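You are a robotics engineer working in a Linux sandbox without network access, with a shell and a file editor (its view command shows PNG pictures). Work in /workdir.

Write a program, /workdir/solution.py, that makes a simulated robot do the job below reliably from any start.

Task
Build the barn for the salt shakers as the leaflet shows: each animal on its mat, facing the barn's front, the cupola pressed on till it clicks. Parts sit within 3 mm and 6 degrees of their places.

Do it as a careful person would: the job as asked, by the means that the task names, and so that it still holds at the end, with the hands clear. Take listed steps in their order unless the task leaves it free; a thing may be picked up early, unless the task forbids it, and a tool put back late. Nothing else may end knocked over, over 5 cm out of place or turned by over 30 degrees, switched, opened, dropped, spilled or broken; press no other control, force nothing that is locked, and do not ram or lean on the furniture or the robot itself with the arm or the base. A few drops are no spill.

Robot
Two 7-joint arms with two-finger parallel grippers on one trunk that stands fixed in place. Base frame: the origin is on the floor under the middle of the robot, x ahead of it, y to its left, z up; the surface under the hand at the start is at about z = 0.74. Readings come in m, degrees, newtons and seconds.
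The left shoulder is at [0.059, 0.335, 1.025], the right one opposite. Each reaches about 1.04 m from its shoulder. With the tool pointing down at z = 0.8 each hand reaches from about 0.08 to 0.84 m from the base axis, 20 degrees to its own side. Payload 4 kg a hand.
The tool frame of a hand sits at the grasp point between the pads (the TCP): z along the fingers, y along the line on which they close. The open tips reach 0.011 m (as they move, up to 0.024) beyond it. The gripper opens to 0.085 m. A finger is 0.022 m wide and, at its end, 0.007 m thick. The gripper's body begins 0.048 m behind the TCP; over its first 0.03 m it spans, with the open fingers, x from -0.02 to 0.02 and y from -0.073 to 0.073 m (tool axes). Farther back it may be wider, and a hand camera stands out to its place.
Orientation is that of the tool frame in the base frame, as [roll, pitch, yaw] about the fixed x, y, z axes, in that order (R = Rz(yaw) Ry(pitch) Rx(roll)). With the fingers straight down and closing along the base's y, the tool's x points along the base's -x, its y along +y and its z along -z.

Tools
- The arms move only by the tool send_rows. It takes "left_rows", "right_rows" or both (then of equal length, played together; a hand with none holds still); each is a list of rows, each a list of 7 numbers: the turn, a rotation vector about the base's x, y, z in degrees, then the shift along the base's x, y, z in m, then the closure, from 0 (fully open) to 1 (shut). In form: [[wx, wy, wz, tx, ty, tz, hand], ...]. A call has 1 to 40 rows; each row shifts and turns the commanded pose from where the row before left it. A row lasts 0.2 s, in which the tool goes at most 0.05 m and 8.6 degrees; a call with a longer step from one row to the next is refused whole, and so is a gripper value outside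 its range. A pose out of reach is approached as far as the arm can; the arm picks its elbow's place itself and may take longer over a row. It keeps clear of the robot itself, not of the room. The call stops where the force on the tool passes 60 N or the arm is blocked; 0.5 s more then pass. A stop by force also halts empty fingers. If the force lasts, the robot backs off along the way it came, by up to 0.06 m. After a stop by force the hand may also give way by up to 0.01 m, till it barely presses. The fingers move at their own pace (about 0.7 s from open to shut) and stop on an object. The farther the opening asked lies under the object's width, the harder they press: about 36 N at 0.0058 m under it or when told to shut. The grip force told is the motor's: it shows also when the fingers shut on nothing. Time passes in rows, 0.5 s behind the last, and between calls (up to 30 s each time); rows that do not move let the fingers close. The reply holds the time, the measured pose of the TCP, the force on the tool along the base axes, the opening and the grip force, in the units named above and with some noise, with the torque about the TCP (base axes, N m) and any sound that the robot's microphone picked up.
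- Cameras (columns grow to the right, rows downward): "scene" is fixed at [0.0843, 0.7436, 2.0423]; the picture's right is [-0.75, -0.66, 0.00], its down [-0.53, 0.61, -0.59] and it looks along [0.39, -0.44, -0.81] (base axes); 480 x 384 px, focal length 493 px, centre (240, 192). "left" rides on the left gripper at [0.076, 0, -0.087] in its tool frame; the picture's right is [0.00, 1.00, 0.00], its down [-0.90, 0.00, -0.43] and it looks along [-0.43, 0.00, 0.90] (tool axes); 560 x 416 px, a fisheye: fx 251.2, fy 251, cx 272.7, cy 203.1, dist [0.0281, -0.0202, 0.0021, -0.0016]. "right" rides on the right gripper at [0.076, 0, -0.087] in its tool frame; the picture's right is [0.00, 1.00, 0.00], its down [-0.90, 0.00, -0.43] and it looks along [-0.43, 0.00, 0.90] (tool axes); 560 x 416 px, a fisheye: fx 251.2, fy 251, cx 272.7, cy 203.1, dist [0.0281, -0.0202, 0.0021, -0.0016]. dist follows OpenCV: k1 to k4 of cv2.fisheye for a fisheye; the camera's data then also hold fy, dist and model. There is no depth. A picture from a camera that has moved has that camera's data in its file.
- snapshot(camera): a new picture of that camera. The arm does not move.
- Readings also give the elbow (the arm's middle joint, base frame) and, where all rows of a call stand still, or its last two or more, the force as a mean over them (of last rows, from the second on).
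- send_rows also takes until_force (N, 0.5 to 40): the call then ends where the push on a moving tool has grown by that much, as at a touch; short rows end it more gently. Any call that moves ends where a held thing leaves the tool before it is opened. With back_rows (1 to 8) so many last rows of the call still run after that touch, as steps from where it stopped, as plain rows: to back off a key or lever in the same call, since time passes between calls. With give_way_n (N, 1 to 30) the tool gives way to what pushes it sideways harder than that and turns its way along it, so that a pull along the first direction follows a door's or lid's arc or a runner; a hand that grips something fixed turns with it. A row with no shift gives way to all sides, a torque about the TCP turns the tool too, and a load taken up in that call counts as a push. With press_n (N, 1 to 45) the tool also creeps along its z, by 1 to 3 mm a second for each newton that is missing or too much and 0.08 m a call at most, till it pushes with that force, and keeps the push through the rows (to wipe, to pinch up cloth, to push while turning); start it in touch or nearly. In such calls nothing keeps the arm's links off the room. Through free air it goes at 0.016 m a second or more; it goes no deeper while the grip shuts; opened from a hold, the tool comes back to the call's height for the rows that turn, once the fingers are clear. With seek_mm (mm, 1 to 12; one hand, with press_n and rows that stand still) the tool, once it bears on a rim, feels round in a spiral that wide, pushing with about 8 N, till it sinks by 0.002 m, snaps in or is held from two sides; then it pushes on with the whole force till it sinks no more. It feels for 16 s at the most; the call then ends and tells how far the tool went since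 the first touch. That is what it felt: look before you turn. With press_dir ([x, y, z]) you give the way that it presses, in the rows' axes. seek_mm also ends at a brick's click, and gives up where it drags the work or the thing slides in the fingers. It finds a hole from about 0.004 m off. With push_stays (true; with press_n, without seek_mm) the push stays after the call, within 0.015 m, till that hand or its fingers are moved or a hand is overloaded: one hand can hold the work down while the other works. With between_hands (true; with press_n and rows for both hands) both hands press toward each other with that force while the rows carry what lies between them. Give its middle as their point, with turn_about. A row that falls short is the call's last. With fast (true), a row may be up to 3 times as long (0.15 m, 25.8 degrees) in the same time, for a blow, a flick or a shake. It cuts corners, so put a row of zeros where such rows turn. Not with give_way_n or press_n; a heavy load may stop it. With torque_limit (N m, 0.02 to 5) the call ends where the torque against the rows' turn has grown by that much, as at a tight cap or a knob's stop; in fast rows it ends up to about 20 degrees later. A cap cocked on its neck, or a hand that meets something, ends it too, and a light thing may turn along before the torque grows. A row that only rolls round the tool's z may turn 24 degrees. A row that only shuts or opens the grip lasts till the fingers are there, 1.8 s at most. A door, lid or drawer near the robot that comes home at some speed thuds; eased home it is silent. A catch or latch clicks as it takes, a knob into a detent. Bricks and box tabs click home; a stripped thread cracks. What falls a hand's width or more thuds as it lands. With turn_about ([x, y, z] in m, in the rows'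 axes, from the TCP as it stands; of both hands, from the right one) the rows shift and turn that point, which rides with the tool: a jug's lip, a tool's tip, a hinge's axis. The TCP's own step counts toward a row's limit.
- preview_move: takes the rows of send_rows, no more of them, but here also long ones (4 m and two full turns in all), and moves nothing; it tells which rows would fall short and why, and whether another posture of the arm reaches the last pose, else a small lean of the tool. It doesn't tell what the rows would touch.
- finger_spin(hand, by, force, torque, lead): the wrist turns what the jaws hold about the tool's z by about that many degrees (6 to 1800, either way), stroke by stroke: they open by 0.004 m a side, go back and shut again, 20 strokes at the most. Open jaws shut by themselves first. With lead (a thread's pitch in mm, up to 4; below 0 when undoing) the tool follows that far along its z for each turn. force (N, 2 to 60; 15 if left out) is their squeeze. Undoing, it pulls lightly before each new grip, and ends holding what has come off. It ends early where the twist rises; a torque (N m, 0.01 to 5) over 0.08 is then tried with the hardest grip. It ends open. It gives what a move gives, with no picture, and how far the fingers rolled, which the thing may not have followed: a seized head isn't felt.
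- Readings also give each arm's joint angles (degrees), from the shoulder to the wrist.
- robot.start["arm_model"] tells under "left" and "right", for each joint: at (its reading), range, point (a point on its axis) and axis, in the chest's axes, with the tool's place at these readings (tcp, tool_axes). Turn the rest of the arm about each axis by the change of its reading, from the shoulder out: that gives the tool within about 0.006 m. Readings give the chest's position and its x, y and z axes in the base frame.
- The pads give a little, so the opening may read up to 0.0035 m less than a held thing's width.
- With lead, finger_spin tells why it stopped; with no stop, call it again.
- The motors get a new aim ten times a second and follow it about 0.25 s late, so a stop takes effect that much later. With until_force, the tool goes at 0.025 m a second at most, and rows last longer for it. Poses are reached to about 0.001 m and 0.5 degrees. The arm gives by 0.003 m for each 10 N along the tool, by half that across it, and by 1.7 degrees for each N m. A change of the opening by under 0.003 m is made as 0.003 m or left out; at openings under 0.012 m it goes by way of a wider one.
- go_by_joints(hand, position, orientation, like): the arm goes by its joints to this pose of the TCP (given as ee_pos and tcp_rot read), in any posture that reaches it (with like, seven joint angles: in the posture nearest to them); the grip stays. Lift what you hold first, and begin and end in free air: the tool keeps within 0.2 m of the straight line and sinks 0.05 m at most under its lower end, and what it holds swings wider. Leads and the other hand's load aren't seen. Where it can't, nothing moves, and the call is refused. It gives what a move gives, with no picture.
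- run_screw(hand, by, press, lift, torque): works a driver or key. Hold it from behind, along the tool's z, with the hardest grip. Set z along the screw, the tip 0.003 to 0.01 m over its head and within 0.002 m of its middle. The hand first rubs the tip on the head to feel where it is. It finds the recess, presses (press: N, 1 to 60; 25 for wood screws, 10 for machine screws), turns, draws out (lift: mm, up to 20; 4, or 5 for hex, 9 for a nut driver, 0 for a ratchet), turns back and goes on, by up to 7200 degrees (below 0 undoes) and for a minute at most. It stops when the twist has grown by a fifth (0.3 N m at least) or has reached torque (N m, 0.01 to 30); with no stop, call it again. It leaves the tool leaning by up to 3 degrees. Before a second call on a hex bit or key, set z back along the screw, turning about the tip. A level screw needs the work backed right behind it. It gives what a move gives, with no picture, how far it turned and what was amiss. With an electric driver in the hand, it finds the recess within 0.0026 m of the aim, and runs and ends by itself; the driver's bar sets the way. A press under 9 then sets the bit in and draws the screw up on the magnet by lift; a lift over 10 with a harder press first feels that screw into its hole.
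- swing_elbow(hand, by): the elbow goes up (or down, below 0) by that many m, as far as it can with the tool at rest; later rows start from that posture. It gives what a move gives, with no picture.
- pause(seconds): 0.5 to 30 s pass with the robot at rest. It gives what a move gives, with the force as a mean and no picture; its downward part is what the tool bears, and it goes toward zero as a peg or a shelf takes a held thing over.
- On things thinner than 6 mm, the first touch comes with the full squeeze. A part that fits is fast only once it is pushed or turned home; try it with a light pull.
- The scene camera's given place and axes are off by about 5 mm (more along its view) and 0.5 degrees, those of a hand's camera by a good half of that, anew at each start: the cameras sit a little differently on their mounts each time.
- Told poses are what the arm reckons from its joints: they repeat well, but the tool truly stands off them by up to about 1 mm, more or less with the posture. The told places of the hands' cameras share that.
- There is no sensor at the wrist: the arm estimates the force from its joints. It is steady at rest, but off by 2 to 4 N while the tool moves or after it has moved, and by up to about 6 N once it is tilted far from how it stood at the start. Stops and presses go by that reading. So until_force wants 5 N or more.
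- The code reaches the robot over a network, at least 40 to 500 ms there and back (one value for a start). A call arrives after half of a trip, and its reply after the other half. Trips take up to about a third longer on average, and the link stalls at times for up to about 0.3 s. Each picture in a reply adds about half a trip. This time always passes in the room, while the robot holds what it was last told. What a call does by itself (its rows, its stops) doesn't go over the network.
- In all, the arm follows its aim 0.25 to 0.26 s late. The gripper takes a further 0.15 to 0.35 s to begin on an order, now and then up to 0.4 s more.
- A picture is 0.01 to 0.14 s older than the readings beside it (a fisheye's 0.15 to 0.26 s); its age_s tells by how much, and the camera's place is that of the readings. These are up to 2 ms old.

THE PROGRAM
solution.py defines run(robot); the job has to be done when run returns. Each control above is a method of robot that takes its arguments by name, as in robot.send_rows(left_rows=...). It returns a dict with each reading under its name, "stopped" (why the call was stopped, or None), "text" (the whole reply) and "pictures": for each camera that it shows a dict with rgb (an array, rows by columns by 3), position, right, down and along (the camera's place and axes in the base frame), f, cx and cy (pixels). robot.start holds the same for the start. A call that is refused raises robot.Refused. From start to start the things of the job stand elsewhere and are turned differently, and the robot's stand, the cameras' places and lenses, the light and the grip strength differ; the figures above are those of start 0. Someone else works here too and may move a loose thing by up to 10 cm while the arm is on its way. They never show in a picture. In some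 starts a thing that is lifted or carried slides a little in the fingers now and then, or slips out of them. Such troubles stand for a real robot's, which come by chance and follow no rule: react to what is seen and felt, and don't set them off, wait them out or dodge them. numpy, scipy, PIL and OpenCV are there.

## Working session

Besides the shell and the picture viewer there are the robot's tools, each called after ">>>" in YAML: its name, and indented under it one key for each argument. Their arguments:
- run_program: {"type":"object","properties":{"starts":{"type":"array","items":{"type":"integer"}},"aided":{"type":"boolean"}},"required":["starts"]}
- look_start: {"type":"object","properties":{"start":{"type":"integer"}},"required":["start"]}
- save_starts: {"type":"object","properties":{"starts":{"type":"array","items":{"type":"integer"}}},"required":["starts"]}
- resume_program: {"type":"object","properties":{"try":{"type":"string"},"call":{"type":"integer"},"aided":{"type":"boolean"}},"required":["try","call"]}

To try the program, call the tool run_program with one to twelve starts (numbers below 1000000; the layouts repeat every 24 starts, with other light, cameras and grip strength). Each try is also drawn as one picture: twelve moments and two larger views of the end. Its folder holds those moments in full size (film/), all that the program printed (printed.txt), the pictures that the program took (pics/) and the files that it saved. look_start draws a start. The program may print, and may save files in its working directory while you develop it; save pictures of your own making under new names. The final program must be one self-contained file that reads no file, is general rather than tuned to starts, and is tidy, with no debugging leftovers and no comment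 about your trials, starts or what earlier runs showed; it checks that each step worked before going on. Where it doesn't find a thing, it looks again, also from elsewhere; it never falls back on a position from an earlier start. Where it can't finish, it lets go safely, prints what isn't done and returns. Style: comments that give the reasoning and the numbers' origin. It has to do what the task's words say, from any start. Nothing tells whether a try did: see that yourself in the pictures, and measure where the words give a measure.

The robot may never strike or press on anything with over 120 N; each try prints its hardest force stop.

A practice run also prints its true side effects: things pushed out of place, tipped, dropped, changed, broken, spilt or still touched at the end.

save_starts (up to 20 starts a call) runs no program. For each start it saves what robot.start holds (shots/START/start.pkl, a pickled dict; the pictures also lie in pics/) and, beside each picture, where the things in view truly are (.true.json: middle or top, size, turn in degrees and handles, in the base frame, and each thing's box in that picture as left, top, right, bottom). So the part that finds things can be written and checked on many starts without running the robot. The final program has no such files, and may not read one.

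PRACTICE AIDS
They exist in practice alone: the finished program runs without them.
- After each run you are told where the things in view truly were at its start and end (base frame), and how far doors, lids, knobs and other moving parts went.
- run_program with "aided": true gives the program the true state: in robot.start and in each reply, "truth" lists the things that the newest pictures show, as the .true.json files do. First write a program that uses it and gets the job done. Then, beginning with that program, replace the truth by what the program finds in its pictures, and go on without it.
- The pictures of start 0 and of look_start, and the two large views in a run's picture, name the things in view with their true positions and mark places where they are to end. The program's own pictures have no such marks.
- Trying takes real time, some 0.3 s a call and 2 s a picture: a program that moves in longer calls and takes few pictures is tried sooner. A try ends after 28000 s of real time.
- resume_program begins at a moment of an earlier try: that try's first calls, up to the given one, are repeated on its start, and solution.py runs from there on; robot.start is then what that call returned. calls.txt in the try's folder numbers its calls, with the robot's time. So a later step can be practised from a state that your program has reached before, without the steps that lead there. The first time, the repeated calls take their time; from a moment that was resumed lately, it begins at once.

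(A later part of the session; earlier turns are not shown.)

```bash
cd /workdir; cat src/g_scene.py
```

```text
# ----------------------------------------------------------------------------
# The scene: where each thing is thought to be, and how that is kept up to date.
# ----------------------------------------------------------------------------

# How each loose thing can rest on the table, first as it is laid out. Large and plain things come first, for the search.
RESTS = {"rack": [pose(z=TABLE_Z + 16)], "base": [pose(z=TABLE_Z + 20)], "loft": [pose(z=TABLE_Z + LOFT_THICK)],
         "roof": [pose(z=TABLE_Z + TAB)], "leaflet": [pose(z=TABLE_Z + 6, roll=-30)],
         **dict.fromkeys(("owl", "hen", "pig", "cupola", "rabbit", "cow"), [pose(z=TABLE_Z)]),
         "vane": [pose(z=TABLE_Z + 6.2, roll=roll) for roll in (VANE_ROLL, -VANE_ROLL)]}
# From close by, a thing in its place has a presence of 0.5 to 0.9, and an empty place one under 0.35.
THERE = 0.43
# The boards repeat themselves, though: the base laid one stall off still has 0.63.
SURELY_THERE = dict.fromkeys(("base", "loft"), 0.68)
CAMERA_ERROR = (0.6, 0.6, 0.6, 0.15, 0.15, 0.15)       # the arm's 1 mm at most, and what calibrating leaves
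FALLEN = (30, 30, 15, 25, 25, 30)
TABLE_MIDDLE = np.array([600, 0])
ELBOW_ROOM = 18     # left between the barn and what waits beside it; the knuckles overhang the base by 14
# Where the hands look from to see it all, as (x, y to the hand's own side, z, yaw, lean): they cover the table twice.
SURVEY = {"left": [(500, 360, 1040, 15, 0), (660, 330, 1120, 90, 0), (520, 120, 1040, 0, 0)],
          "right": [(500, 360, 1040, -15, 0), (680, 330, 1050, -15, 15), (660, 30, 1050, 0, 20), (500, 30, 1040, 0, 0)]}


def kit(name):
    """A thing as it is at the start, as (shape, pose) parts: the rack is full."""
    inmates = RACK_PLACES if name == "rack" else {}
    return [(SHAPES[name], np.eye(4)), *((SHAPES[part], pose(*at)) for part, at in inmates.items())]


def placed(parts, T):
    return [(shape, T @ place) for shape, place in parts]


def tumbles(name, tilts):
    """Ways for a thing to lie on the table: with a face (1), an edge (2) or a corner (3) of its frame's cube up."""
    turns = [inv(aimed(np.zeros(3), np.array(up))) for up in itertools.product((-1, 0, 1), repeat=3) if np.count_nonzero(up) in tilts]
    return [raised(T, TABLE_Z - bounds([(SHAPES[name], T)])[0][2]) for T in turns]


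def tippings(name):
    """Ways for a thing to be about as it was. In its slots a plate can lean by 30 degrees, or tip onto a corner."""
    if name not in RACK_PLACES:
        return [np.eye(4)]
    corners = [pose(x) @ pose(pitch=np.sign(x) * tip) @ pose(-x) for x in (-20, 20) for tip in (18, 36) if SHAPES[name].high[0] < 40]
    return [pose(roll=lean) for lean in range(-30, 31, 10)] + [pose(roll=lean) @ T for T in corners for lean in (-12, 12)]


def likeliest(findings):
    return max(findings, key=lambda found: found[0], default=(0, None))


class Scene:
    def __init__(self):
        self.poses, self.supports = {}, {}      # a thing without a support rests on the table, or where it fell
        self.extent = None                      # two corners of a rectangle that is known to be table
        self.enough = dict(SURELY_THERE)        # the presence asked of a thing, where that is not THERE
        self.doubted = {}                       # the presence that a thing had when it was last missed

    def copy(self):
        twin = copy.copy(self)
        twin.poses, twin.supports = dict(self.poses), dict(self.supports)
        return twin

    def add(self, name, T, support=None):
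        self.poses[name], self.supports[name] = T, support

    def enter(self, name, T):
        """Add a thing as it is at the start. The table stands square to the
        robot, so the rectangle round all that stands on it is part of it."""
        self.add(name, T)
        for part, at in RACK_PLACES.items() if name == "rack" else ():
            self.add(part, T @ pose(*at), name)
        if name != "leaflet":
            corners = np.array([*bounds([(SHAPES[name], T)]), *(self.extent or ())])
            self.extent = corners.min(0), corners.max(0)

    def remove(self, name):
        del self.poses[name], self.supports[name]

    def stack(self, name):
        """A thing and all that stands on it."""
        return [name] + [top for other, support in self.supports.items() if support == name for top in self.stack(other)]

    def foot(self, name):
        return self.foot(self.supports[name]) if self.supports[name] else name

    def things(self, but=()):
        return [(SHAPES[name], T) for name, T in self.poses.items() if name not in but]

    def parts(self, name):
        return [(SHAPES[top], inv(self.poses[name]) @ self.poses[top]) for top in self.stack(name)]

    def move(self, name, T):
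        by = T @ inv(self.poses[name])
        for top in self.stack(name):
            self.poses[top] = by @ self.poses[top]

    def room(self, but=()):
        return Room([TABLE, *self.things(but)])

    def rack_place(self, name):
        return self.poses["rack"] @ pose(*RACK_PLACES[name])

    def mark(self, name):
        """A function that tells where a thing stands now, also after its support has been moved."""
        T, support = self.poses[name], self.supports[name]
        if not support:
            return lambda: T
        relative = inv(self.poses[support]) @ T
        return lambda: self.poses[support] @ relative

    def fallen(self, name):
        """Whether a thing has no support and does not rest on the table as it should."""
        return not (self.supports[name] or any(np.allclose(self.poses[name][2], rest[2], atol=0.01) for rest in RESTS.get(name, ())))

    def floors(self, centre, reach):
        """The heights over the table at which a thing may lie near a place, the highest first: the built-in loft is far above it."""
        aloft = self.supports.get("loft") and SHAPES["loft"].outside(apply(inv(self.poses["loft"]), [(*centre, self.poses["loft"][2, 3])]))[0] < reach
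        return [self.poses["loft"][2, 3] - TABLE_Z, 0] if aloft else [0]

    def spots(self, step, but=(), more=()):
        """Free places on the table, as (cost, x, y): the cost is for being near to things or to the table's edge."""
        room, probe = Room([*self.things(but), *more]), Shape(lathe([(25, 0), (25, 200)], RED, sides=8))
        low, high = (corner[:2] for corner in self.extent)
        for x, y in itertools.product(np.arange(low[0] + 15, min(high[0] - 15, 740), step), np.arange(low[1] + 15, high[1] - 15, step)):
            gap = room.gap([(probe, pose(x, y, TABLE_Z))], min(60, *((x, y) - low + 20), *(high + 20 - (x, y))))
            if gap > ELBOW_ROOM:
                yield ((60 - gap) / 20) ** 2, x, y

    def refit(self, name, pictures, loads=(), levels=(5, 3, 1.7, 1)):
        """Correct where a thing stands on the table; tell whether the pictures let it be about where it was."""
        old, parts, others = self.poses[name], self.parts(name), [*self.things(self.stack(name)), *loads]
        T = fit(parts, old, pictures, others, levels=levels).pose
        if not within(old, T, 8, 15):       # too far to be trusted: it may have caught on something else
            T = old
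        seen = presence(placed(parts, T), pictures, others)
        if seen >= max(THERE, self.enough.get(name, THERE)):
            self.move(name, T)
            return True
        self.doubted[name] = presence(placed(parts, T), pictures, others, doubt=1)
        return self.doubted[name] >= self.enough.get(name, THERE)

    def shows(self, name, pictures, but=()):
        """Whether the pictures let a thing be where it is thought to be, give or take the play in a slot."""
        thing, others = [(SHAPES[name], np.eye(4))], self.things([name, *but])
        T = fit(thing, self.poses[name], pictures, others, (1, 1, 1, 1, 1, 1), levels=(3, 1.7)).pose
        self.doubted[name] = presence(placed(thing, T), pictures, others, doubt=1)
        return self.doubted[name] >= min(THERE, self.enough.get(name, THERE))

    def align(self, support, pictures, loads=()):
        """Take out what each camera's told pose is off by, so that whatever
        is then measured in the pictures is measured from this support."""
        others = [*self.things(self.stack(support)), *loads]
        for picture in pictures:
            camera = picture.camera
            parts = placed(self.parts(support), inv(camera) @ self.poses[support])
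            picture.move(camera @ inv(fit(parts, camera, [picture], others, CAMERA_ERROR, levels=(1.7, 1)).pose))

    def search(self, name, pictures, centre, reach, but=()):
        """(presence, pose) of the likeliest place where a thing rests on the table as it should, within reach of a centre."""
        parts, rests = (self.parts(name), RESTS[name]) if name in self.poses else (kit(name), RESTS[name][:1])
        known = self.things([*self.stack(name), *but])
        room, large = Room(known), SHAPES[name].radius > 180
        guesses = [T for rest in rests for T, _ in itertools.islice(
            (seen for seen in candidates(parts, [rest], pictures, known, centre, reach) if room.clears(placed(parts, seen[0]), -8)), 4)]
        fitted = (fit(parts, guess, pictures, known, levels=(6, 3, 1.7) if large else (3, 1.7)).pose for guess in guesses)
        return likeliest((presence(placed(parts, T), pictures, known), T) for T in fitted if room.clears(placed(parts, T), -3))

    def search_fallen(self, name, pictures, centre, reach, tilts, but=()):
        """The same for a thing that may lie any way up (see `tumbles`), on the table or on other things."""
        shape = SHAPES[name]
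        parts, known = [(shape, np.eye(4))], self.things([name, *but])
        room, sunk = Room([TABLE, *known]), 3 if name in ANIMALS else TAB + 1

        def refined(guess):
            T = fit(parts, guess, pictures, known, FALLEN, levels=(3, 1.7, 1.7, 1)).pose
            # It has to rest on something, and it reaches into nothing but a slot.
            return presence(placed(parts, T), pictures, known) * (-sunk < room.gap(placed(parts, T), 8) < 6), T
        guesses = [] if tilts or name not in self.poses else [self.poses[name] @ tip for tip in tippings(name)]
        rests = [raised(T, floor) for floor in self.floors(centre, reach) for T in tumbles(name, tilts)]
        for T, eye in candidates(parts, rests, pictures, known, centre, reach)[:16] if tilts else ():
            # Where the table's level is taken up by other things, it is nearer to the camera that saw it.
            way = unit(eye - apply(T, shape.middle))
            guesses += itertools.islice((U for U in (shifted(T, way * by) for by in range(0, 200, 6))
                                         if room.clears(placed(parts, U), -5)), 1)
        rough = sorted((fit(parts, T, pictures, known, FALLEN, levels=(6, 4, 3)) for T in guesses), key=lambda found: -found.score)
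        best = likeliest(refined(found.pose) for found in rough[:5])
        if tilts and best[0] > 0.3 and shape in (END_WALL, DIVIDER, GATE, RAIL):     # only the tabs tell their tops from their feet
            face = best[1] @ pose(z=WALL_HIGH / 2 if shape is END_WALL else shape.high[2] / 2)
            best = likeliest([best, refined(face @ pose(pitch=180) @ inv(face) @ best[1])])
        return best

    def locate(self, name, pictures, centre, reach, but=(), quick=False):
        """Search for a thing, in the less likely ways of lying only as long as it is not plainly seen. Tell whether it was found."""
        best = self.search(name, pictures, centre, reach, but) if name in RESTS else (0, None)
        for tilts in () if name in ("rack", "base") else [()] if quick else [(), (1,), (2, 3)]:
            if best[0] < (0.75 if name in RACK_PLACES else 0.65):
                seen, T = self.search_fallen(name, pictures, centre, reach, tilts, but)
                # With more freedom a fit is always a little better, and among so many ways to lie a false one can reach 0.5.
                best = (seen, T) if seen > max(best[0] + 0.05, 0.53 * bool(tilts)) else best
        found = best[0] >= (0.6 if quick else THERE)
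        if found:
            self.note(name, best[1])
        return found

    def note(self, name, T):
        """Put a thing where a search has found it."""
        if name not in self.poses:
            return self.enter(name, T)
        old, support, doubted = self.poses[name], None, self.doubted.pop(name, 1)
        if name in RACK_PLACES:         # a plate looks the same from both faces
            T = min((T, T @ pose(yaw=180)), key=lambda twin: apart(old, twin)[1])
        if within(old, T, 3, 181 if name == "cupola" else 6):
            # It was there all along, in a glare perhaps. Less will have to do in close pictures of it.
            self.enough[name] = min(self.enough.get(name, THERE), 0.75 * doubted)
            support = self.supports[name]
        if name in RACK_PLACES and within(T, self.rack_place(name), 3, 3):
            T, support = self.rack_place(name), "rack"
        self.supports[name] = support
        self.move(name, T)

    def take_stock(self, name, pictures, reach):
        """Search for a thing round where it was, and for those on or near it that may have been knocked. Tell whether it was found."""
        def middle(thing):
            return apply(self.poses[thing], SHAPES[thing].middle)[:2]

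        def near(thing):
            return thing not in (name, "leaflet", "rack", "base") and (
                thing in self.stack(name) or norm(middle(thing) - middle(name)) < 100 + SHAPES[thing].radius)
        before = list(filter(near, self.poses))
        upset = [other for other in before if other not in self.stack(name) and not self.shows(other, pictures, [name])]
        # Those that have hardly moved are quickly found, and then their edges mislead the search no more.
        upset = [other for other in upset if not self.locate(other, pictures, middle(other), 30, [name, *upset], quick=True)]
        if not self.locate(name, pictures, middle(name), reach, upset):
            return False
        upset = [other for other in self.poses if (other in before or near(other)) and not self.shows(other, pictures)]
        for index, other in enumerate(upset):
            self.locate(other, pictures, middle(other), 100, upset[index + 1:])
        return True


def viewpoints(hand, targets, others, unlike, allowed):
    """Up to three tool poses, best first, from which a hand's camera sees much of some things,
    and from another side than the cameras at the places `unlike`."""
    low, high = bounds(targets)
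    centre, size = (low + high) / 2, norm(high - low) / 2
    now = hand.aim @ hand.mount

    def worth(eye, hiders):
        pitch = size / norm(centre - eye) / 14
        owner = draw(View(aimed(eye, centre), pitch, -16 * pitch, -16 * pitch, 33, 33), targets + hiders)[2]
        baseline = min((min(angle(eye - centre, side * (old - centre)) for side in (1, -1)) for old in unlike), default=90)
        return math.sqrt(np.sum((owner >= 0) & (owner < len(targets)))) * pitch * min(baseline / 50, 1)

    def tool_for(eye):
        # The things are to appear over the fingers: in the picture's middle, or to one side of it.
        tools = [aimed(eye, centre) @ pose(yaw=roll) @ pose(roll=-8) @ pose(pitch=aside) @ inv(hand.mount)
                 for roll in range(0, 360, 30) for aside in (0, -28, 28)]
        eased = [(hand.arm.ease(T), T) for T in tools]
        usable = sorted(((apart(hand.aim, T)[1] / 120 - ease, index) for index, (ease, T) in enumerate(eased) if ease > 0.2 and T[2, 2] < -0.3))
        return next((tools[index] for _, index in usable[:6] if allowed(tools[index])), None)

    found = []
    ahead = apply(inv(now), centre)
    if ahead[2] > 0 and abs(ahead[0]) < 0.7 * ahead[2] and -0.5 < ahead[1] / ahead[2] < 0.1 and allowed(hand.aim):
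        found.append((1.5 * worth(now[:3, 3], others + hand.body(hand.aim)[:1]), hand.aim))       # staying saves a move
    eyes = [centre + pose(yaw=bearing, pitch=-rise)[:3, 0] * (size + distance)
            for bearing in range(0, 360, 24) for rise in (20, 40, 60, 85) for distance in (140, 210, 290)]
    tools = ((worth(eye, []), eye) for eye in eyes if norm(eye - hand.arm.shoulder) < REACH + 230)
    for bound, eye in sorted(tools, key=lambda option: -option[0]):
        if len(found) >= 3 and bound <= found[0][0]:
            break
        tool = tool_for(eye)
        if tool is not None:
            found = sorted([*found, (worth(eye, others), tool)], key=lambda option: -option[0])
    return [tool for value, tool in found[:3] if value > 0]
```

```bash
cd /workdir; sed -n 1,270p src/h_handling.py
```

```text
# ----------------------------------------------------------------------------
# Looking: the hands as movers of their cameras.
# ----------------------------------------------------------------------------

ARM_GAP = 45                    # between the two arms


class Looker:
    def __init__(self, robot):
        self.link = Link(robot)
        self.hands = [Hand(self.link, side) for side in ("left", "right")]
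        self.scene = Scene()

    def other(self, hand):
        return self.hands[hand is self.hands[0]]

    def loads(self):
        return [(SHAPES[hand.load], hand.pose @ hand.held) for hand in self.hands if hand.load]

    def travel(self, hand, goal, opening=None):
        """Take a hand to a pose by the lowest clear way. A load comes down by feel, and stays short if it meets something."""
        if hand.flipped and goal is not hand.arm.home:
            self.rest(hand)
        other = self.other(hand)
        body = hand.body if opening is None else functools.partial(hand.body, width=opening)
        room = Room([TABLE, *self.scene.things(), *other.body(other.aim)])
        routes = (hand.arm.route(hand.aim, goal, body, room, gap, hand.read("joint angles")[6])
                  for gap in ((LOADED_GAP, CRUISE_GAP) if hand.load else (CRUISE_GAP,)))
        up, across, down = next(filter(None, routes), (None,) * 3)
        if up is None:
            raise Setback(f"there is no clear way for the {hand.side} hand")
        if opening is not None:
            hand.opening = opening
        # Two still rows at each corner, which the arm would otherwise cut.
        path = up + up[-1:] * 2 + across
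        if hand.load and down:
            hand.follow(path or [hand.aim])
            if hand.feel(between(hand.aim, goal, 5, 2)):
                hand.move(raised(hand.aim, 10), 5)
        else:
            hand.follow([*path, *path[-1:] * 2 * bool(down), *down[:-1], goal])

    def rest(self, hand):
        """An idle hand waits at its home, so that the arms never cross."""
        if hand.load:
            return
        home, other = hand.arm.home, self.other(hand)
        if apart(hand.aim, home)[0] > 5:
            self.travel(hand, home, OPEN)
        # Choosing the elbow's place from move to move, the robot can wind the arm up until its first joint is at its stop.
        first, second = hand.read("joint angles")[:2]
        wound = hand.flipped or second < 0 or abs(first - hand.arm.joints(home)[0]) > 50
        if wound and Room(other.body(other.aim)).clears(hand.body(home), 150):
            with contextlib.suppress(Setback):
                hand.unfold()

    def picture(self, hand, shot=None):
        picture, other = hand.picture(shot), self.other(hand)
        picture.riders += bare_hand(other.pose, other.width)
        return picture

    def look(self, hand, targets, unlike=(), keep_off=()):
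        """A picture of some things from a good place, or None where the hand has none. The
        hand stays on its own side of the other one, which may move through `keep_off`."""
        other, arm, body = self.other(hand), hand.arm, functools.partial(hand.body, width=OPEN)
        limbs = [*other.body(other.aim), *keep_off]
        hiders = [thing for thing in self.scene.things() + bare_hand(other.aim, other.width)
                  if not any(thing[1] is T for _, T in targets)]
        room, apart_from = Room([TABLE, *self.scene.things(), *targets, *limbs]), Room(limbs)

        def allowed(tool):
            aside = arm.sign * (arm.wrist(tool) + arm.shoulder - other.arm.wrist(other.aim) - other.arm.shoulder)[1]
            return aside > 130 and room.clears(body(tool), 28) and apart_from.clears(body(tool), ARM_GAP)
        for tool in viewpoints(hand, targets, hiders, unlike, allowed):
            if tool is hand.aim and hand.opening == OPEN:
                return self.picture(hand)
            if arm.route(tool, arm.home, body, room, CRUISE_GAP):
                with contextlib.suppress(Setback):
                    self.travel(hand, tool, OPEN)
                    return self.picture(hand)
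        return None

    def both_views(self, hand, targets, keep_off=()):
        """Pictures of some things from this hand where it is, and from the other one."""
        second = self.look(self.other(hand), targets, [(hand.pose @ hand.mount)[:3, 3]], keep_off)
        return [self.picture(hand)] + ([second] if second else [])

    def look_round(self, targets, count, pictures=()):
        """These pictures and more of some things, from new sides, by whichever hands are free: first the nearer one."""
        pictures, side = list(pictures), np.mean(bounds(targets), axis=0)[1]
        count += len(pictures)
        near, far = sorted(self.hands, key=lambda hand: -hand.arm.sign * side)
        for hand in (near, near, far, near, far):
            if not hand.load and len(pictures) < count:
                self.rest(self.other(hand))
                pictures += filter(None, [self.look(hand, targets, [picture.camera[:3, 3] for picture in pictures])])
        return pictures

    def overview(self):
        """Pictures of the whole table. The first ones also tell how the cameras sit."""
        pictures = []
        for hand in self.hands:
            self.rest(self.other(hand))
            shots = []
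            for x, y, z, yaw, lean in SURVEY[hand.side]:
                tool = pose(x, y * hand.arm.sign, z, pitch=-lean) @ pose(yaw=yaw) @ DOWN
                if self.scene.room().clears(hand.body(tool, OPEN), CRUISE_GAP):
                    self.travel(hand, tool, OPEN)
                    shots.append(hand.snapshot())
            if hand.mount is MOUNT:
                hand.calibrate(shots)
            pictures += [hand.picture(shot) for shot in shots]
        return pictures

    def find(self, name):
        """Look for a thing round where it was, then from yet other sides, and failing that, all over the table."""
        scene, pictures = self.scene, []
        if name in scene.poses:
            x, y, _ = apply(scene.poses[name], SHAPES[name].middle)
            # It may have been moved by 100 or toppled by its own length, or else it has rolled.
            for count, reach, floor in ((3, 140, scene.floors((x, y), 10)[0]), (2, 230, 0)):
                spot, taken = Shape(box(1.35 * reach, 1.35 * reach, (0, 50), RED)), len(pictures)
                pictures = self.look_round([(spot, pose(x, y, TABLE_Z + floor))], count, pictures)
                pictures += [self.picture(hand) for hand in self.hands if hand.load and not taken]
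                for picture in pictures[taken:]:
                    picture.riders += self.loads()
                if scene.take_stock(name, pictures, reach):
                    return
        if self.loads() or not scene.locate(name, self.overview(), TABLE_MIDDLE, 800):
            raise Missing(name, "is nowhere to be seen")

    def confirm(self, name, pictures, loads=()):
        """Make sure from close pictures that a thing is where it is thought to be, and correct that place."""
        foot = self.scene.foot(name)
        if not self.scene.refit(foot, pictures, loads):
            raise Missing(foot, "is not where it was")
        if name != foot and not self.scene.shows(name, pictures):
            raise Missing(name, "is not where it was")

    def measure(self, name, guesses, pictures, support, freedom, pivot=None, possible=lambda T: True):
        """The presence and pose of a thing that is not in the scene, as measured from a support."""
        thing, scene = [(SHAPES[name], np.eye(4))], self.scene
        # The thing comes first: it hides part of its support, and its edges must not be taken for the support's.
        rough = [fit(thing, guess, pictures, scene.things(), freedom, pivot, levels=(5, 3, 1.7)) for guess in guesses]
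        # Fits of a half-hidden thing differ by some 0.03 for no reason; the first guess, the expected one, wins such ties.
        guess = max(rough, key=lambda found: (possible(found.pose), found.score + 0.04 * (found is rough[0]))).pose
        if support:
            self.confirm(scene.foot(support), pictures, placed(thing, guess))
            scene.align(support, pictures, placed(thing, guess))
        T = fit(thing, guess, pictures, scene.things(), freedom, pivot, levels=(1.7, 1)).pose
        return presence(placed(thing, T), pictures, scene.things()), T


# ----------------------------------------------------------------------------
# Handling: pick and place, with the other hand's camera as a second eye.
# ----------------------------------------------------------------------------

IN_HAND = (4, 2, 4, 4, 7, 4)    # how far a thing may sit from where it was aimed at, in the tool's axes
IN_FLAT_GRIP = (4, 1, 4, 0, 7, 0)       # flat faces can only slide along the pads
IN_PINCH = (1.5, 1, 1.5, 3, 8, 3)
AT_REST = (3, 3, 2, 3, 3, 6)    # and from where it was let go
SEATED = 2.5                    # a part that stops higher than this over its place stands on something

SKIM = 2                        # fingertips that push a thing go this high over what it lies on

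# A carry under way: `goal` tells the thing's place, which moves with what is seen of its support.
# `origin` is the same pair for where it came from, if it stood there as it should.
Errand = collections.namedtuple("Errand", "name plan goal support origin")


def sweeps(hands, scene, name):
    """Ways for the shut fingertips to push a thing to a better place, best first, as (hand, tool's first pose, shift)."""
    shape, T = SHAPES[name], scene.poses[name]
    low, high = bounds([(shape, T)])
    floor, middle = max(low[2], TABLE_Z), (low + high) / 2
    itself, beside = Room([(shape, T)]), Room([thing for thing in scene.things([name]) if bounds([thing])[1][2] > floor + 3])

    def drawback(shift):
        """For being near other things, outside the hands' easy reach, or near the table's edge."""
        at = (middle + shift)[:2]
        easy, safe = np.clip(at, (400, -400), (620, 400)), np.clip(at, scene.extent[0][:2] + 15, scene.extent[1][:2] - 15)
        return (60 - beside.gap([(shape, shifted(T, shift))], 60)) / 20 + norm(at - easy) / 50 + norm(at - safe) / 10 + norm(shift) / 200
    shifts = [far * pose(yaw=bearing)[:3, 0] for bearing in range(0, 360, 15) for far in (40, 80, 120)]
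    rated, now = [(drawback(shift), shift) for shift in shifts], drawback(np.zeros(3))
    for cost, shift in sorted(rated, key=lambda option: option[0]):
        if cost > now - 0.3 or not beside.clears([(shape, shifted(T, shift * share)) for share in (0.25, 0.5, 0.75)], 1):
            continue
        behind = pose(*middle[:2], floor + SKIM, math.degrees(math.atan2(-shift[1], -shift[0])))
        stances = [(hand, behind @ pose(0, aside, yaw=turn, pitch=pitch, roll=roll) @ pose(z=tip_reach(0) + 0.15 * abs(pitch + roll)) @ DOWN, aside)
                   for hand in hands for aside in (0, -8, 8, -16, 16) for turn in (0, 90, 180, 270)
                   for pitch, roll in ((0, 0), (-30, 0), (30, 0), (0, -30), (0, 30))]
        stances = [(effort(hand.arm, tool) + abs(aside) / 20, hand, tool) for hand, tool, aside in stances]
        for _, hand, tool in sorted((option for option in stances if option[0] < math.inf), key=lambda option: option[0])[:40]:
            # The fingers come down just behind the thing, in a line that meets it.
            lined = (shifted(tool, -back * unit(shift)) for back in itertools.count(0, 2))
            start = next(U for U in lined if itself.clears([(gripper(0), raised(U, up)) for up in (0, 10, 25, 50)], 2.5))
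            way = [raised(start, up) for up in (10, 25, 50)] + [shifted(start, shift * share) for share in np.linspace(0, 1, 6)]
            if (not within(start, tool, 1, 1) and all(hand.arm.ease(U) > 0 and beside.clears(hand.body(U, 0), 2) for U in way)
                    and beside.clears(hand.body(raised(way[-1], 70), OPEN), 10)):
                yield hand, start, shift


class Handler(Looker):
    def __init__(self, robot):
        super().__init__(robot)
        self.errand, self.hitches = None, 0             # the carry under way, and the setbacks that it has had
        self.deliveries = collections.Counter()
        self.tried = collections.defaultdict(list)      # grasps with which a thing did not get to its place

    def plan(self, name, goals, least=LEAST_GAP):
        """How to carry a thing to one of some goals: with one hand if possible, and not by a grasp that has failed."""
        scene, shape = self.scene, SHAPES[name]
        grasps = [grasp._replace(cost=grasp.cost + 0.5 * sum(within(grasp.tool, tool, 8, 25) for tool in self.tried[name]))
                  for grasp in GRASPS[shape] + (spare_grasps(shape) if scene.fallen(name) else [])]
        carry = Carry(self.hands, name, scene.poses[name], goals, scene.room([name]), grasps, least=least)
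        return carry.direct() or carry.relayed(list(scene.spots(60, [name])))

    def approach(self, name, hand, grasp):
        """Bring the open hand before a thing and look at it; tell how to go in."""
        scene = self.scene
        way = access(name, scene.poses[name], grasp, scene.room([name]))
        self.rest(self.other(hand))
        self.travel(hand, scene.poses[name] @ grasp.ready() @ pose(z=-way.retreat), way.opening)
        pictures = [self.picture(hand)]
        self.confirm(name, pictures)
        # The open hand spans 73 to either side, so small things close by have to be known well, too.
        for other, T in scene.poses.items():
            if other != name and other in SMALL and not scene.supports[other] and within(T, scene.poses[name], 100, 181):
                scene.refit(other, pictures, levels=(3, 1.7))
        way = access(name, scene.poses[name], grasp, scene.room([name]))
        if way is None:
            raise Setback(f"there is less room for the fingers at the {name} than there seemed to be")
        return way

    def grip(self, name, where, hand, grasp, way):
        """Go in and close on a thing; back out again if that does not look or feel as it should."""
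        outside, thing = hand.aim, where()
        ready = thing @ grasp.ready()
        hand.opening = way.opening
        hand.move(ready @ pose(z=-way.retreat), 8)
        try:
            if hand.feel(between(hand.aim, ready, 5, 2)):
                raise Missing(name, "has something in the fingers' way")
            # Someone may have moved it since the last look. The fingers tell that of a thing
            # that stands alone, but in a rack they might close on its neighbour.
            if name in self.scene.poses and (grasp.felt or self.scene.supports[name]):
                self.confirm(self.scene.foot(name), [self.picture(hand)])
            if grasp.felt:
                thing = where()
                hand.move(thing @ grasp.ready(), 2)
                hand.feel(between(hand.aim, thing @ grasp.ready(-5), 2, 2))
                up = thing[:3, :3] @ grasp.up
                if (hand.pose - thing @ grasp.tool)[:3, 3] @ up > 3.5:
                    raise Setback(f"the fingers did not get down beside the {name}")
                # The fingers grow longer as they close.
                hand.send([shifted(hand.aim, up * (0.4 + tip_rise(grasp.width) - tip_rise(way.opening)))])
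            hand.open_to(0)
            if grasp.settled:
                thing, grasp = thing @ grasp.tool @ inv(grasp.settled.tool), grasp.settled
            # The pads give, so that a held thing reads up to 3.5 too narrow.
            if not max(grasp.width - 6, 1.2) < hand.width < grasp.width + 5:
                raise Missing(name, f"let the fingers close to {hand.width:.0f} mm, not to {grasp.width:.0f}")
        except Setback:
            hand.open_to(way.opening)
            hand.send([*between(hand.aim, ready, 5, 2), *between(ready, outside, 12, 4)])
            raise
        hand.load, hand.grasp = name, grasp._replace(tool=frame(apply(inv(thing), hand.pose[:3, 3]), grasp.tool[:3, :3]))
```

```bash
cd /workdir; sed -n 271,505p src/h_handling.py
```

```text
    def take(self, name, hand, grasp):
        self.tried[name].append(grasp.tool)
        self.grip(name, lambda: self.scene.poses[name], hand, grasp, self.approach(name, hand, grasp))
        support = self.scene.supports[name]
        self.scene.remove(name)
        # The heaviest part weighs 5 N; one that takes 20 is caught on something.
        if hand.feel(between(hand.aim, raised(hand.aim, CLEAR), 4, 2), force=20):
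            self.release(hand, support)
            raise Missing(name, "did not come up")

    def measure_load(self, hand, pictures, support):
        """Find how the load sits in the fingers, in which it may have slid down or swung; tell whether it was seen."""
        name, tool, skin = hand.load, hand.pose, SHAPES[hand.load].skin(2.5)

        def gaps(T):
            """How far each point of the load is from either pad."""
            return np.array([pad.outside(apply(inv(tool) @ T, skin)) for pad in gripper(round(hand.width)).solids[:2]])
        if hand.grasp.felt:     # held by so little, it could not slide and stay
            freedom, slips = IN_PINCH, [(swing, 0) for swing in sorted(range(-90, 91, 15), key=abs)]
        else:
            freedom = IN_FLAT_GRIP if name not in SMALL and hand.width < 35 else IN_HAND
            slips = [*itertools.product((0, -15, 15, -35, 35, -55, 55, -80, 80), (0, 8)), (0, 15)]
        touched = np.mean([skin[gap < gap.min() + 1].mean(0) for gap in gaps(tool @ hand.held)], axis=0)
        pivot = tool @ pose(*apply(hand.held, touched))
        guesses = [raised(pivot @ pose(pitch=swing) @ inv(pivot) @ tool @ hand.held, -slide) for swing, slide in slips]
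        seen, T = self.measure(name, guesses, pictures, support, freedom, pivot, lambda T: gaps(T).min(1).max() < 3)
        # The fingers prove that it is there, and in the hand's shadow its presence can be as low as 0.25.
        if seen > 0.3:
            hand.grasp = hand.grasp._replace(tool=inv(T) @ tool)
        return seen > 0.3

    def hand_over(self):
        name, plan, goal, *_ = self.errand
        giver, taker = plan.hand, plan.then.hand

        def where():
            return giver.pose @ giver.held

        def way_in():
            """None if the thing has slid or swung so far in the giver's fingers that the plan no longer fits."""
            return within(giver.grasp.tool, plan.grasp.tool, 12, 15) and access(
                name, where(), plan.then.grasp, Room(bare_hand(giver.pose, giver.width))) or None
        self.rest(taker)
        if not way_in():
            plan = Carry(self.hands, name, where(), [goal()], self.scene.room(), holder=giver).relayed(list(self.scene.spots(60)))
            if plan is None:
                raise Setback(f"the {name} sits so in the fingers that the other hand cannot take it")
            self.errand = self.errand._replace(plan=plan)
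        self.travel(giver, plan.meeting @ inv(giver.held))
        way = way_in()
        if way:
            self.travel(taker, where() @ plan.then.grasp.tool @ pose(z=-way.retreat), way.opening)
            # If a glare hides it, it is taken as the giver has felt it.
            self.measure_load(giver, [self.picture(hand) for hand in (giver, taker)], None)
            way = way_in()
        if not way:
            raise Setback(f"the {name} has shifted in the fingers")
        self.grip(name, where, taker, plan.then.grasp, way)
        self.let_go(giver, giver.grasp._replace(up=None), Room(bare_hand(taker.pose, taker.width)))
        self.rest(giver)

    def line_up(self, hand, goal, support):
        """Hold the load over its goal, as both cameras see it. Returns the tool's pose for the goal."""
        name = hand.load
        self.travel(hand, hover(name, goal(), self.scene.room()) @ inv(hand.held))
        for _ in range(4):
            before = goal() @ inv(hand.held)
            later = hand.body(before) + hand.body(before @ pose(z=-70), OPEN) + hand.body(before @ pose(z=-120), OPEN)
            if not self.measure_load(hand, self.both_views(hand, self.loads(), later), support) and support:
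                raise Setback(f"the {name} is not to be seen in the fingers")
            tool = goal() @ inv(hand.held)
            if support and not self.scene.room().clears(bare_hand(tool, hand.width), -0.5):
                raise Setback(f"the {name} has swung so far in the fingers that they would knock something")
            hand.move(raised(tool, HOVER), 3)
            # A small correction is made to within the arm's 0.5 mm; a larger one is looked at again.
            if within(before, tool, 4, 4) or not support:
                return tool
        raise Setback(f"the {name} does not stay put in the fingers")

    def lower(self, hand, tool, support):
        """Let the load down into its place; tell whether it got there. The arm gives by 0.3 mm for each
        newton, so aiming 1.5 too deep seats a tab with 5 N. An animal would only be pushed askew by that."""
        name, low = hand.load, raised(tool, CLEAR - 2)
        hand.feel([*between(hand.aim, low, 4, 2), *between(low, raised(tool, -0.5 if name in ANIMALS else -1.5), 2, 2)], force=8)
        # A tab or stem that catches on its hole's rim stops up to 13 too high.
        if SEATED < hand.pose[2, 3] - tool[2, 3] < 14 and support and name not in ANIMALS:
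            hand.press(12, seek_mm=3)
        return -4 < hand.pose[2, 3] - tool[2, 3] < SEATED      # deeper than that, it has given way in the fingers

    def let_go(self, hand, grasp, room):
        """Open the fingers no more than needed, and draw them back."""
        thing = hand.pose @ hand.held
        way = access(hand.load, thing, grasp, room) or Access(min(max(grasp.width + 7, 13), OPEN), 0, 70)
        hand.load = None
        hand.open_to(way.opening)
        free = shifted(hand.aim, (thing @ grasp.ready() - thing @ grasp.tool)[:3, 3])
        hand.follow([*between(hand.aim, free, 4, 2), *between(free, free @ pose(z=-way.retreat), 10, 2)])

    def release(self, hand, support):
        room = self.scene.room()
        self.scene.add(hand.load, hand.pose @ hand.held, support)
        self.let_go(hand, hand.grasp, room)

    def place(self, hand, goal, support):
        name = hand.load
        self.rest(self.other(hand))
        for _ in range(3):
            tool = self.line_up(hand, goal, support)
            try:
                if self.lower(hand, tool, support):
                    if support:         # someone may have moved that since the last look
                        self.confirm(self.scene.foot(support), [self.picture(hand)], self.loads())
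                    return self.release(hand, support)
            finally:
                if hand.load:
                    hand.move(raised(tool, HOVER), 4)
        raise Setback(f"the {name} does not go down into its place")

    def inspect(self, name, pictures):
        """Measure where a thing has come to rest."""
        guess, support = self.scene.poses[name], self.scene.supports[name]
        if not support:
            rest = max(RESTS[name], key=lambda rest: rest[2, :3] @ guess[2, :3])
            self.scene.move(name, pose(*guess[:2, 3], yaw=heading(guess)) @ rest)
            return self.confirm(name, pictures)
        self.scene.remove(name)
        try:
            seen, T = self.measure(name, [guess, guess @ pose(yaw=180)] if name == "vane" else [guess], pictures, support, AT_REST)
        finally:
            self.scene.add(name, guess, support)
        if seen < THERE:
            raise Missing(name, "is not to be seen where it was put")
        self.scene.poses[name] = T

    def deliver(self):
        """Take what is held to its place, and see how it stands there."""
        name, plan, goal, support, _ = self.errand
        if plan.then and plan.hand.load:
            self.hand_over()
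        hand = (plan.then or plan).hand
        self.place(hand, goal, support)
        self.deliveries[name, support] += 1
        self.tried[name].clear()
        self.inspect(name, self.both_views(hand, [(SHAPES[name], self.scene.poses[name])]))

    def carry(self, name, goals, support=None, plan=None):
        """Bring a thing to one of some goals."""
        plan = plan or self.plan(name, goals())
        if plan is None:
            raise Missing(name, "has no grasp that takes it to its place")
        origin = None if self.scene.fallen(name) else (self.scene.mark(name), self.scene.supports[name])
        self.errand, self.hitches = Errand(name, plan, lambda: goals()[plan.goal], support, origin), 0
        self.take(name, plan.hand, plan.grasp)
        self.deliver()

    def set_down(self, hand):
        """Put a load down as it hangs in the fingers: on free table, or where it is if the hand gets to none."""
        name, room = hand.load, Room(self.scene.things())
        low, high = bounds(hand.body(hand.aim)[:3])
        (x0, y0, _), drop = apply(hand.aim @ hand.held, SHAPES[name].middle), low[2] - TABLE_Z
        tools = (shifted(hand.aim, (x - x0, y - y0, HOVER - drop))
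                 for _, x, y in sorted(self.scene.spots(40), key=lambda spot: spot[0] + math.hypot(spot[1] - x0, spot[2] - y0) / 100))
        self.rest(self.other(hand))
        for tool in itertools.islice((T for T in tools if hand.arm.ease(T) > 0.2 and room.clears(hand.body(T, OPEN) + hand.body(T), 25)), 3):
            try:
                self.travel(hand, tool)
                break
            except Missing:
                raise
            except Setback:
                continue
        drop = bounds(hand.body(hand.aim)[:3])[0][2] - TABLE_Z
        hand.feel(between(hand.aim, raised(hand.aim, -drop - 3), 4, 2))
        self.release(hand, None)

    def shove(self, name):
        """Push a thing to where it has more room or is nearer, and find it there. Tell whether there was a way to."""
        scene, old = self.scene, self.scene.poses[name]
        hand, start, shift = next(sweeps(self.hands, scene, name), (None,) * 3)
        if hand is None:
            return False
        self.rest(self.other(hand))
        self.travel(hand, raised(start, 70), 0)
        self.confirm(name, [self.picture(hand)])
        start = shifted(start, (scene.poses[name] - old)[:3, 3])
        hand.move(raised(start, 70), 8)
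        hand.feel(between(hand.aim, raised(start, -SKIM - 1), 3, 2))
        if hand.pose[2, 3] < start[2, 3] + 2:
            hand.send([raised(hand.aim, SKIM)])
            start = hand.aim
            hand.feel(between(start, shifted(start, shift), 4, 2), force=10)
            scene.move(name, shifted(scene.poses[name], (hand.aim - start)[:3, 3] * (1, 1, 0)))
            hand.send([shifted(hand.aim, -4 * unit(shift))])
        hand.move(raised(hand.aim, 70), 8)
        self.find(name)
        return True

    def withdraw(self, hand):
        """Take an empty hand home from wherever it is; among things, it rises before it opens."""
        if not self.scene.room().clears(bare_hand(hand.aim, OPEN), 15):
            start = hand.arm.coordinates(hand.aim)
            hand.send(hand.arm.leg(start, start + (0, 0, 70, 0, 0, 0), 15))
        try:
            self.rest(hand)
        except Setback:
            hand.rise()
            hand.aim = hand.pose
            if hand.aim[2, 3] < hand.arm.home[2, 3] - 60:
                raise
            hand.unfold()

    def recover(self, setback):
        """Learn how things stand after a setback, and get the hands empty: at the load's goal, if that can be done."""
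        missing = isinstance(setback, Missing)
        if missing and setback.last is not None:
            self.scene.add(setback.name, setback.last)
        self.link.call("pause", seconds=1)
        for hand in self.hands:
            hand.aim = hand.pose
            hand.check_load()
            if not hand.load:
                self.withdraw(hand)
        if missing and all(hand.load != setback.name for hand in self.hands):
            self.find(setback.name)
        self.hitches += 1
        holder = next((hand for hand in self.hands if hand.load), None)
        if holder is None:
            return
        name, _, _, _, origin = self.errand
        if self.hitches > (5 if origin else 3):
            self.set_down(holder)
            raise Missing(name, "had to be put down")
        if self.hitches > 3:        # back where it came from, it can be taken anew
            self.errand = Errand(name, Plan(0, holder, holder.grasp, 0), *origin, origin)
        self.deliver()
```

```bash
cd /workdir; cat src/i_task.py
```

```text
# ----------------------------------------------------------------------------
# The job.
# ----------------------------------------------------------------------------

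Step = collections.namedtuple("Step", "support places")


def step(support, x, y, z, yaws=(0,)):
    return Step(support, [pose(x, y, z, yaw) for yaw in yaws])


LOFT_Z = WALL_HIGH + LOFT_THICK
EITHER_WAY, CROSSWISE, ANY_WAY = (0, 180), (90, -90), range(0, 360, 20)
# The leaflet's steps in their order: what a part stands on, its place in the base's
# frame (x to the right seen from the front, y to the back) and the yaws that fit.
STEPS = {"back wall": step("base", 0, BACK_Y, 0),
         "right end wall": step("base", SIDE, MAT_Y, 0, CROSSWISE),
         "left end wall": step("base", -SIDE, MAT_Y, 0, CROSSWISE),
         "cow": step("base", -STALL, MAT_Y, 0),
         "pig": step("base", 0, MAT_Y, 0),
         "rabbit": step("base", STALL, MAT_Y, 0),
         "right divider": step("base", STALL / 2, MAT_Y, 0, CROSSWISE),
         "left divider": step("base", -STALL / 2, MAT_Y, 0, CROSSWISE),
         "right gate": step("base", STALL, GATE_Y, 0),
         "middle gate": step("base", 0, GATE_Y, 0),
         "left gate": step("base", -STALL, GATE_Y, 0),
         "loft": step("base", 0, MAT_Y, LOFT_Z, EITHER_WAY),
         "gable": step("loft", 0, MAT_Y + LOFT_SLOT_Y, LOFT_Z),
         "hen": step("loft", -LOFT_MAT, MAT_Y, LOFT_Z),
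         "owl": step("loft", LOFT_MAT, MAT_Y, LOFT_Z),
         "rail": step("loft", 0, MAT_Y - LOFT_SLOT_Y, LOFT_Z),
         "roof": step("loft", 0, MAT_Y, LOFT_Z, EITHER_WAY),
         "cupola": step("roof", 0, MAT_Y, LOFT_Z + PLINTH, ANY_WAY),
         "vane": step("cupola", 0, MAT_Y, LOFT_Z + PLINTH + CUPOLA_HIGH)}

# The animals that each of these parts shuts in.
SHUT_IN = {"loft": ("cow", "pig", "rabbit"), "roof": ("hen", "owl")}

TOLERANCE = (3, 6)          # from the task
BARN = Shape(box(296, 132, (-20, 130), RED))        # the room that the barn will take near the table
EASY = 2.8                  # the cost of a carry up to which no better way is looked for


def after(name):
    return list(STEPS)[list(STEPS).index(name) + 1:]


def in_the_way(name, T, site):
    return not Room([(BARN, site)]).clears([(SHAPES[name], T)], ELBOW_ROOM)


def handy(hands, scene, name, T, site):
    """Whether a thing at T is out of the way, and can be fetched with ease when the barn has grown up to its turn."""
    if in_the_way(name, T, site):
        return False
    before = [part for part in STEPS if part not in (name, *after(name))]
    built = [(BASE, site), *((SHAPES[part], site @ STEPS[part].places[0]) for part in before)]
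    room, goals = Room([TABLE, *built, *scene.things([name, "base", *before])]), [site @ place for place in STEPS[name].places]
    if name == "vane":      # it only has to be picked up, by a hand whose fellow can take it from there
        hands = [giver for giver, taker in (hands, hands[::-1]) if Carry([taker], name, goals[0], goals, room).direct()]
        goals = [T]
    plan = Carry(hands, name, T, goals, room).direct()
    return plan is not None and plan.cost < EASY


def parkings(hands, scene, name, site):
    """For one free spot after another, the poses in which a small thing would be handy there."""
    x0, y0, _ = scene.poses[name][:3, 3]
    spots = sorted(scene.spots(22, [name], [(BARN, site)]), key=lambda spot: spot[0] + math.hypot(spot[1] - x0, spot[2] - y0) / 400)
    for _, x, y in spots[:30]:
        places = [pose(x, y, yaw=heading(site) + turn) @ rest for turn in (0, 90, 180, 270) for rest in RESTS[name]]
        yield from filter(None, [[T for T in places if handy(hands, scene, name, T, site)]])


def sites(scene):
    """Places to build at, best first: facing the robot, where both hands reach all of the barn, with little to clear away."""
    here, fixed = scene.poses["base"], Room(scene.things(("base", *SMALL)))
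    small = [Room([(SHAPES[name], scene.poses[name])]) for name in SMALL if name in scene.poses]
    rated = []
    for site in [here, *(pose(x, y, here[2, 3], yaw) for x in range(470, 671, 20) for y in range(-100, 101, 15)
                         for yaw in range(-120, -59, 10))]:
        x, y, turn = site[0, 3], site[1, 3], wrap(heading(site) + 90)
        cost = ((x - 560) / 55) ** 2 + (y / 70) ** 2 + (turn / 25) ** 2 + (site is not here)
        gap = fixed.gap([(BARN, site)], 40) if cost < 7 else 0
        if gap > 12:
            crowd = sum(not thing.clears([(BARN, site)], ELBOW_ROOM) for thing in small)
            rated.append((cost + ((40 - gap) / 15) ** 2 + 0.6 * crowd, len(rated), site))
    kept = []
    for _, _, site in sorted(rated):
        if not any(within(site, other, 40, 25) for other in kept):
            kept.append(site)
    return kept


def plan_site(hands, scene):
    """Where to build, and which small things are to wait where."""
    for site in sites(scene)[:8]:
        future, moves = scene.copy(), []
        for name in SMALL:
            if name not in future.poses or future.fallen(name) or handy(hands, future, name, future.poses[name], site):
                continue
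            for places in parkings(hands, future, name, site):
                plan = Carry(hands, name, future.poses[name], places, future.room([name])).direct()
                if plan and plan.cost < EASY:
                    future.add(name, places[plan.goal])
                    moves.append((name, places[plan.goal]))
                    break
            if in_the_way(name, future.poses[name], site):
                break
        else:
            return site, moves
    raise Setback("there is no room to build the barn within reach")


class Builder(Handler):
    """Each step is passed over once it is done, so that after a setback the job is simply begun again."""

    def __init__(self, robot):
        super().__init__(robot)
        self.job, self.done = None, set()
        self.stowings, self.shovings = collections.Counter(), collections.Counter()

    def survey(self):
        for hand in self.hands:
            hand.rise()
        for hand in self.hands:
            hand.unfold()
        pictures = self.overview()
        for name in RESTS:
            centre, reach = TABLE_MIDDLE, 800
            if name == "leaflet" and "rack" in self.scene.poses:
                # It is only in the way where it stands close behind the rack; farther off, the table's edges mimic it.
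                centre, reach = apply(self.scene.poses["rack"], (0, 330, 0))[:2], 300
            if name not in self.scene.poses:
                seen, T = self.scene.search(name, pictures, centre, reach)
                if seen >= THERE:
                    self.scene.enter(name, T)
        # A small thing may be hidden behind another for now, but these are too large for that.
        for name in ("rack", "base", "loft", "roof"):
            if name not in self.scene.poses:
                raise Setback(f"the {name} is nowhere to be seen")

    def lay_base(self):
        """Clear a site and bring the base there, with a halt on the way if one hand cannot do it in one go."""
        scene = self.scene
        site, moves = plan_site(self.hands, scene)
        if site is scene.poses["base"]:
            site = None
        for name, place in moves:
            self.carry(name, lambda: [place])
        if site is None:
            return
        room = scene.room(["base"])
        if Carry(self.hands, "base", scene.poses["base"], [site], room).direct() is None:
            halts = [pose(x, y, site[2, 3], yaw) for x in (560, 600, 640, 700) for y in (-40, 0, 40) for yaw in range(0, 360, 20)]
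            halts = [T for T in halts if room.clears([(BASE, raised(T, 20))], 15)]
            self.carry("base", lambda: halts)
        self.carry("base", lambda: [site])

    def nearest_place(self, name):
        """The place of a part that is nearest to where it is, and how far off it is, as a share of the tolerance."""
        base, T, middle = self.scene.poses["base"], self.scene.poses[name], pose(*SHAPES[name].middle)
        places = [base @ place for place in STEPS[name].places]
        if name == "cupola":
            places = [places[0] @ pose(yaw=heading(inv(places[0]) @ T))]
        return min(((place, max(np.divide(apart(place @ middle, T @ middle), TOLERANCE))) for place in places), key=lambda p: p[1])

    def in_place(self, name):
        """Tabs leave no play, but an animal or the vane is set again unless it is right by more than the
        measuring errs (1 mm, 2 degrees). After three tries a near miss is left, and told at the end."""
        tries = self.deliveries[name, STEPS[name].support]
        limit = 2.5 if tries >= 3 else 0.67 if tries < 2 and name in (*ANIMALS, "vane") else 1
        return name in self.scene.poses and self.nearest_place(name)[1] <= limit

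    def stow(self, name):
        """Bring a part to where it can wait and be fetched well: to its slots in the rack, or onto free table. Tell whether that could be done."""
        scene = self.scene
        if name in RACK_PLACES:
            support, options = "rack", [lambda: [scene.rack_place(name)]]
        else:
            support, options = None, (places.copy for places in itertools.islice(parkings(self.hands, scene, name, scene.poses["base"]), 0, 12, 4))
        for goals in options if self.stowings[name] < 3 else ():
            plan = self.plan(name, goals())
            if plan:
                self.stowings[name] += 1
                self.carry(name, goals, support, plan)
                return True
        return False

    def height(self, name):
        return apply(self.scene.poses[name], SHAPES[name].middle)[2]

    def strays(self, names):
        """Of these parts, the topmost first, those that are knocked out of their slots or have got in the barn's way."""
        poses = self.scene.poses
        return sorted((name for name in names if name in poses and not self.scene.supports[name] and (
            name in RACK_PLACES or name in SMALL and in_the_way(name, poses[name], poses["base"]))), key=self.height, reverse=True)

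    def hindrances(self, name):
        """What to stow if a part has no way to its place: strays, the part itself, and then later plates that already stand there."""
        scene, site = self.scene, self.scene.poses["base"]
        yield from self.strays(after(name))
        if scene.fallen(name) and name in (*SMALL, *RACK_PLACES) or name in SMALL and not handy(self.hands, scene, name, scene.poses[name], site):
            yield name
        yield from (part for part in reversed(after(name)) if part in RACK_PLACES and scene.supports[part] == STEPS[part].support
                    and any(within(scene.poses[part], T, 70, 181) for T in (scene.poses[name], site @ STEPS[name].places[0])))

    def make_way(self, name):
        """Do one thing that may give a part a way to its place; tell whether there was any."""
        if any(map(self.stow, self.hindrances(name))):
            return True
        self.shovings[name] += 1
        return not self.scene.supports[name] and self.shovings[name] <= 5 and self.shove(name)

    def audit(self, names):
        """See that some animals have not been brushed since they were set; look closer at any that seems to have moved."""
        poses = self.scene.poses
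        pictures = self.look_round([(SHAPES[name], poses[name]) for name in names], 2)
        for name in names:
            earlier = inv(poses["base"]) @ poses[name]
            self.inspect(name, pictures)
            if within(poses["base"] @ earlier, poses[name], 1.5, 3):
                poses[name] = poses["base"] @ earlier
            else:
                self.inspect(name, self.look_round([(SHAPES[name], poses[name])], 2))
            if not self.in_place(name):
                raise Setback(f"the {name} has been pushed out of its place")

    def fit_in(self, name):
        scene, (support, places) = self.scene, STEPS[name]

        def goals():
            return [scene.poses["base"] @ place for place in places]
        if name not in scene.poses:
            self.find(name)
        if not self.in_place(name):
            for stray in self.strays(after(name)):
                if not scene.fallen(name) or self.height(stray) > self.height(name):
                    self.stow(stray)
            if name in SHUT_IN:
                self.audit(SHUT_IN[name])
            while not (plan := self.plan(name, goals())) and self.make_way(name):
                pass
            # At the last, a way will do on which the fingers may just graze a neighbour.
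            self.carry(name, goals, support, plan or self.plan(name, goals(), least=0))
        if not self.in_place(name):
            raise Setback(f"the {name} is not quite in its place")
        place, error = self.nearest_place(name)
        scene.supports[name] = support
        if error <= 1 and name not in (*ANIMALS, "vane"):
            scene.poses[name] = place       # its slots hold it more exactly than it can be measured

    def click_on(self):
        """Press the cupola over its peg's catch. That takes some 20 N, at which it
        would slide in a grip, so the shut fingertips push on its top."""
        def tool(yaw, lean):
            # Leaning, the tips push with the outer edge of one finger, which is 6.6 thick.
            top = pose(*apply(self.scene.poses["cupola"], (0, 0, CUPOLA_HIGH)), yaw, roll=lean)
            return top @ pose(y=6.6 * np.sign(lean), z=tip_reach(0)) @ DOWN

        def cost(hand, stance):
            return effort(hand.arm, tool(*stance)) + abs(stance[1]) / 25 + apart(hand.aim, tool(*stance))[1] / 500
        stances = itertools.product(range(0, 360, 30), range(-24, 25, 6))
        hand, stance = min(itertools.product(self.hands, stances), key=lambda option: cost(*option))
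        self.rest(self.other(hand))
        self.travel(hand, raised(tool(*stance), 25), 0)
        self.confirm("cupola", [self.picture(hand)])
        clicks = self.link.clicks
        hand.move(raised(tool(*stance), 10), 5)
        hand.feel(between(hand.aim, raised(tool(*stance), -3), 2, 2))
        for force in (30, 38, 45):
            hand.press(force)
            if self.link.clicks > clicks:
                break
        else:
            print("The cupola was pressed on with 45 N, but no click was heard.")
        # The push leaves the commanded pose up to 30 under the tool.
        hand.send(between(hand.aim, raised(hand.aim, 50), 5, 2))
        hand.aim = hand.pose

    def once(self, job, work):
        self.job = job
        if job not in self.done:
            work()
            self.done.add(job)

    def assemble(self):
        self.once("search for the parts", self.survey)
        self.once("base", self.lay_base)
        for name in STEPS:
            self.job = name
            self.fit_in(name)
            if name == "cupola":
                self.once("cupola's click", self.click_on)

    def build(self):
        setback, setbacks = None, collections.Counter()
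        while setbacks[self.job] < 20:
            try:
                if setback:
                    self.recover(setback)
                self.assemble()
                break
            except Setback as new:
                print(f"Setback with the {self.job}: {new}.")
                setback = new
                setbacks[self.job] += 1
        for hand in self.hands:
            with contextlib.suppress(Setback):
                if hand.load:
                    self.set_down(hand)
        for hand in self.hands:
            with contextlib.suppress(Setback):
                self.withdraw(hand)
        left = [name for name in STEPS if "base" not in self.scene.poses or name not in self.scene.poses
                or self.nearest_place(name)[1] > 1] + ["cupola's click"] * ("cupola's click" not in self.done)
        print("Not done: the " + ", the ".join(left) + "." if left else "The barn is built.")


def run(robot):
    Builder(robot).build()
```

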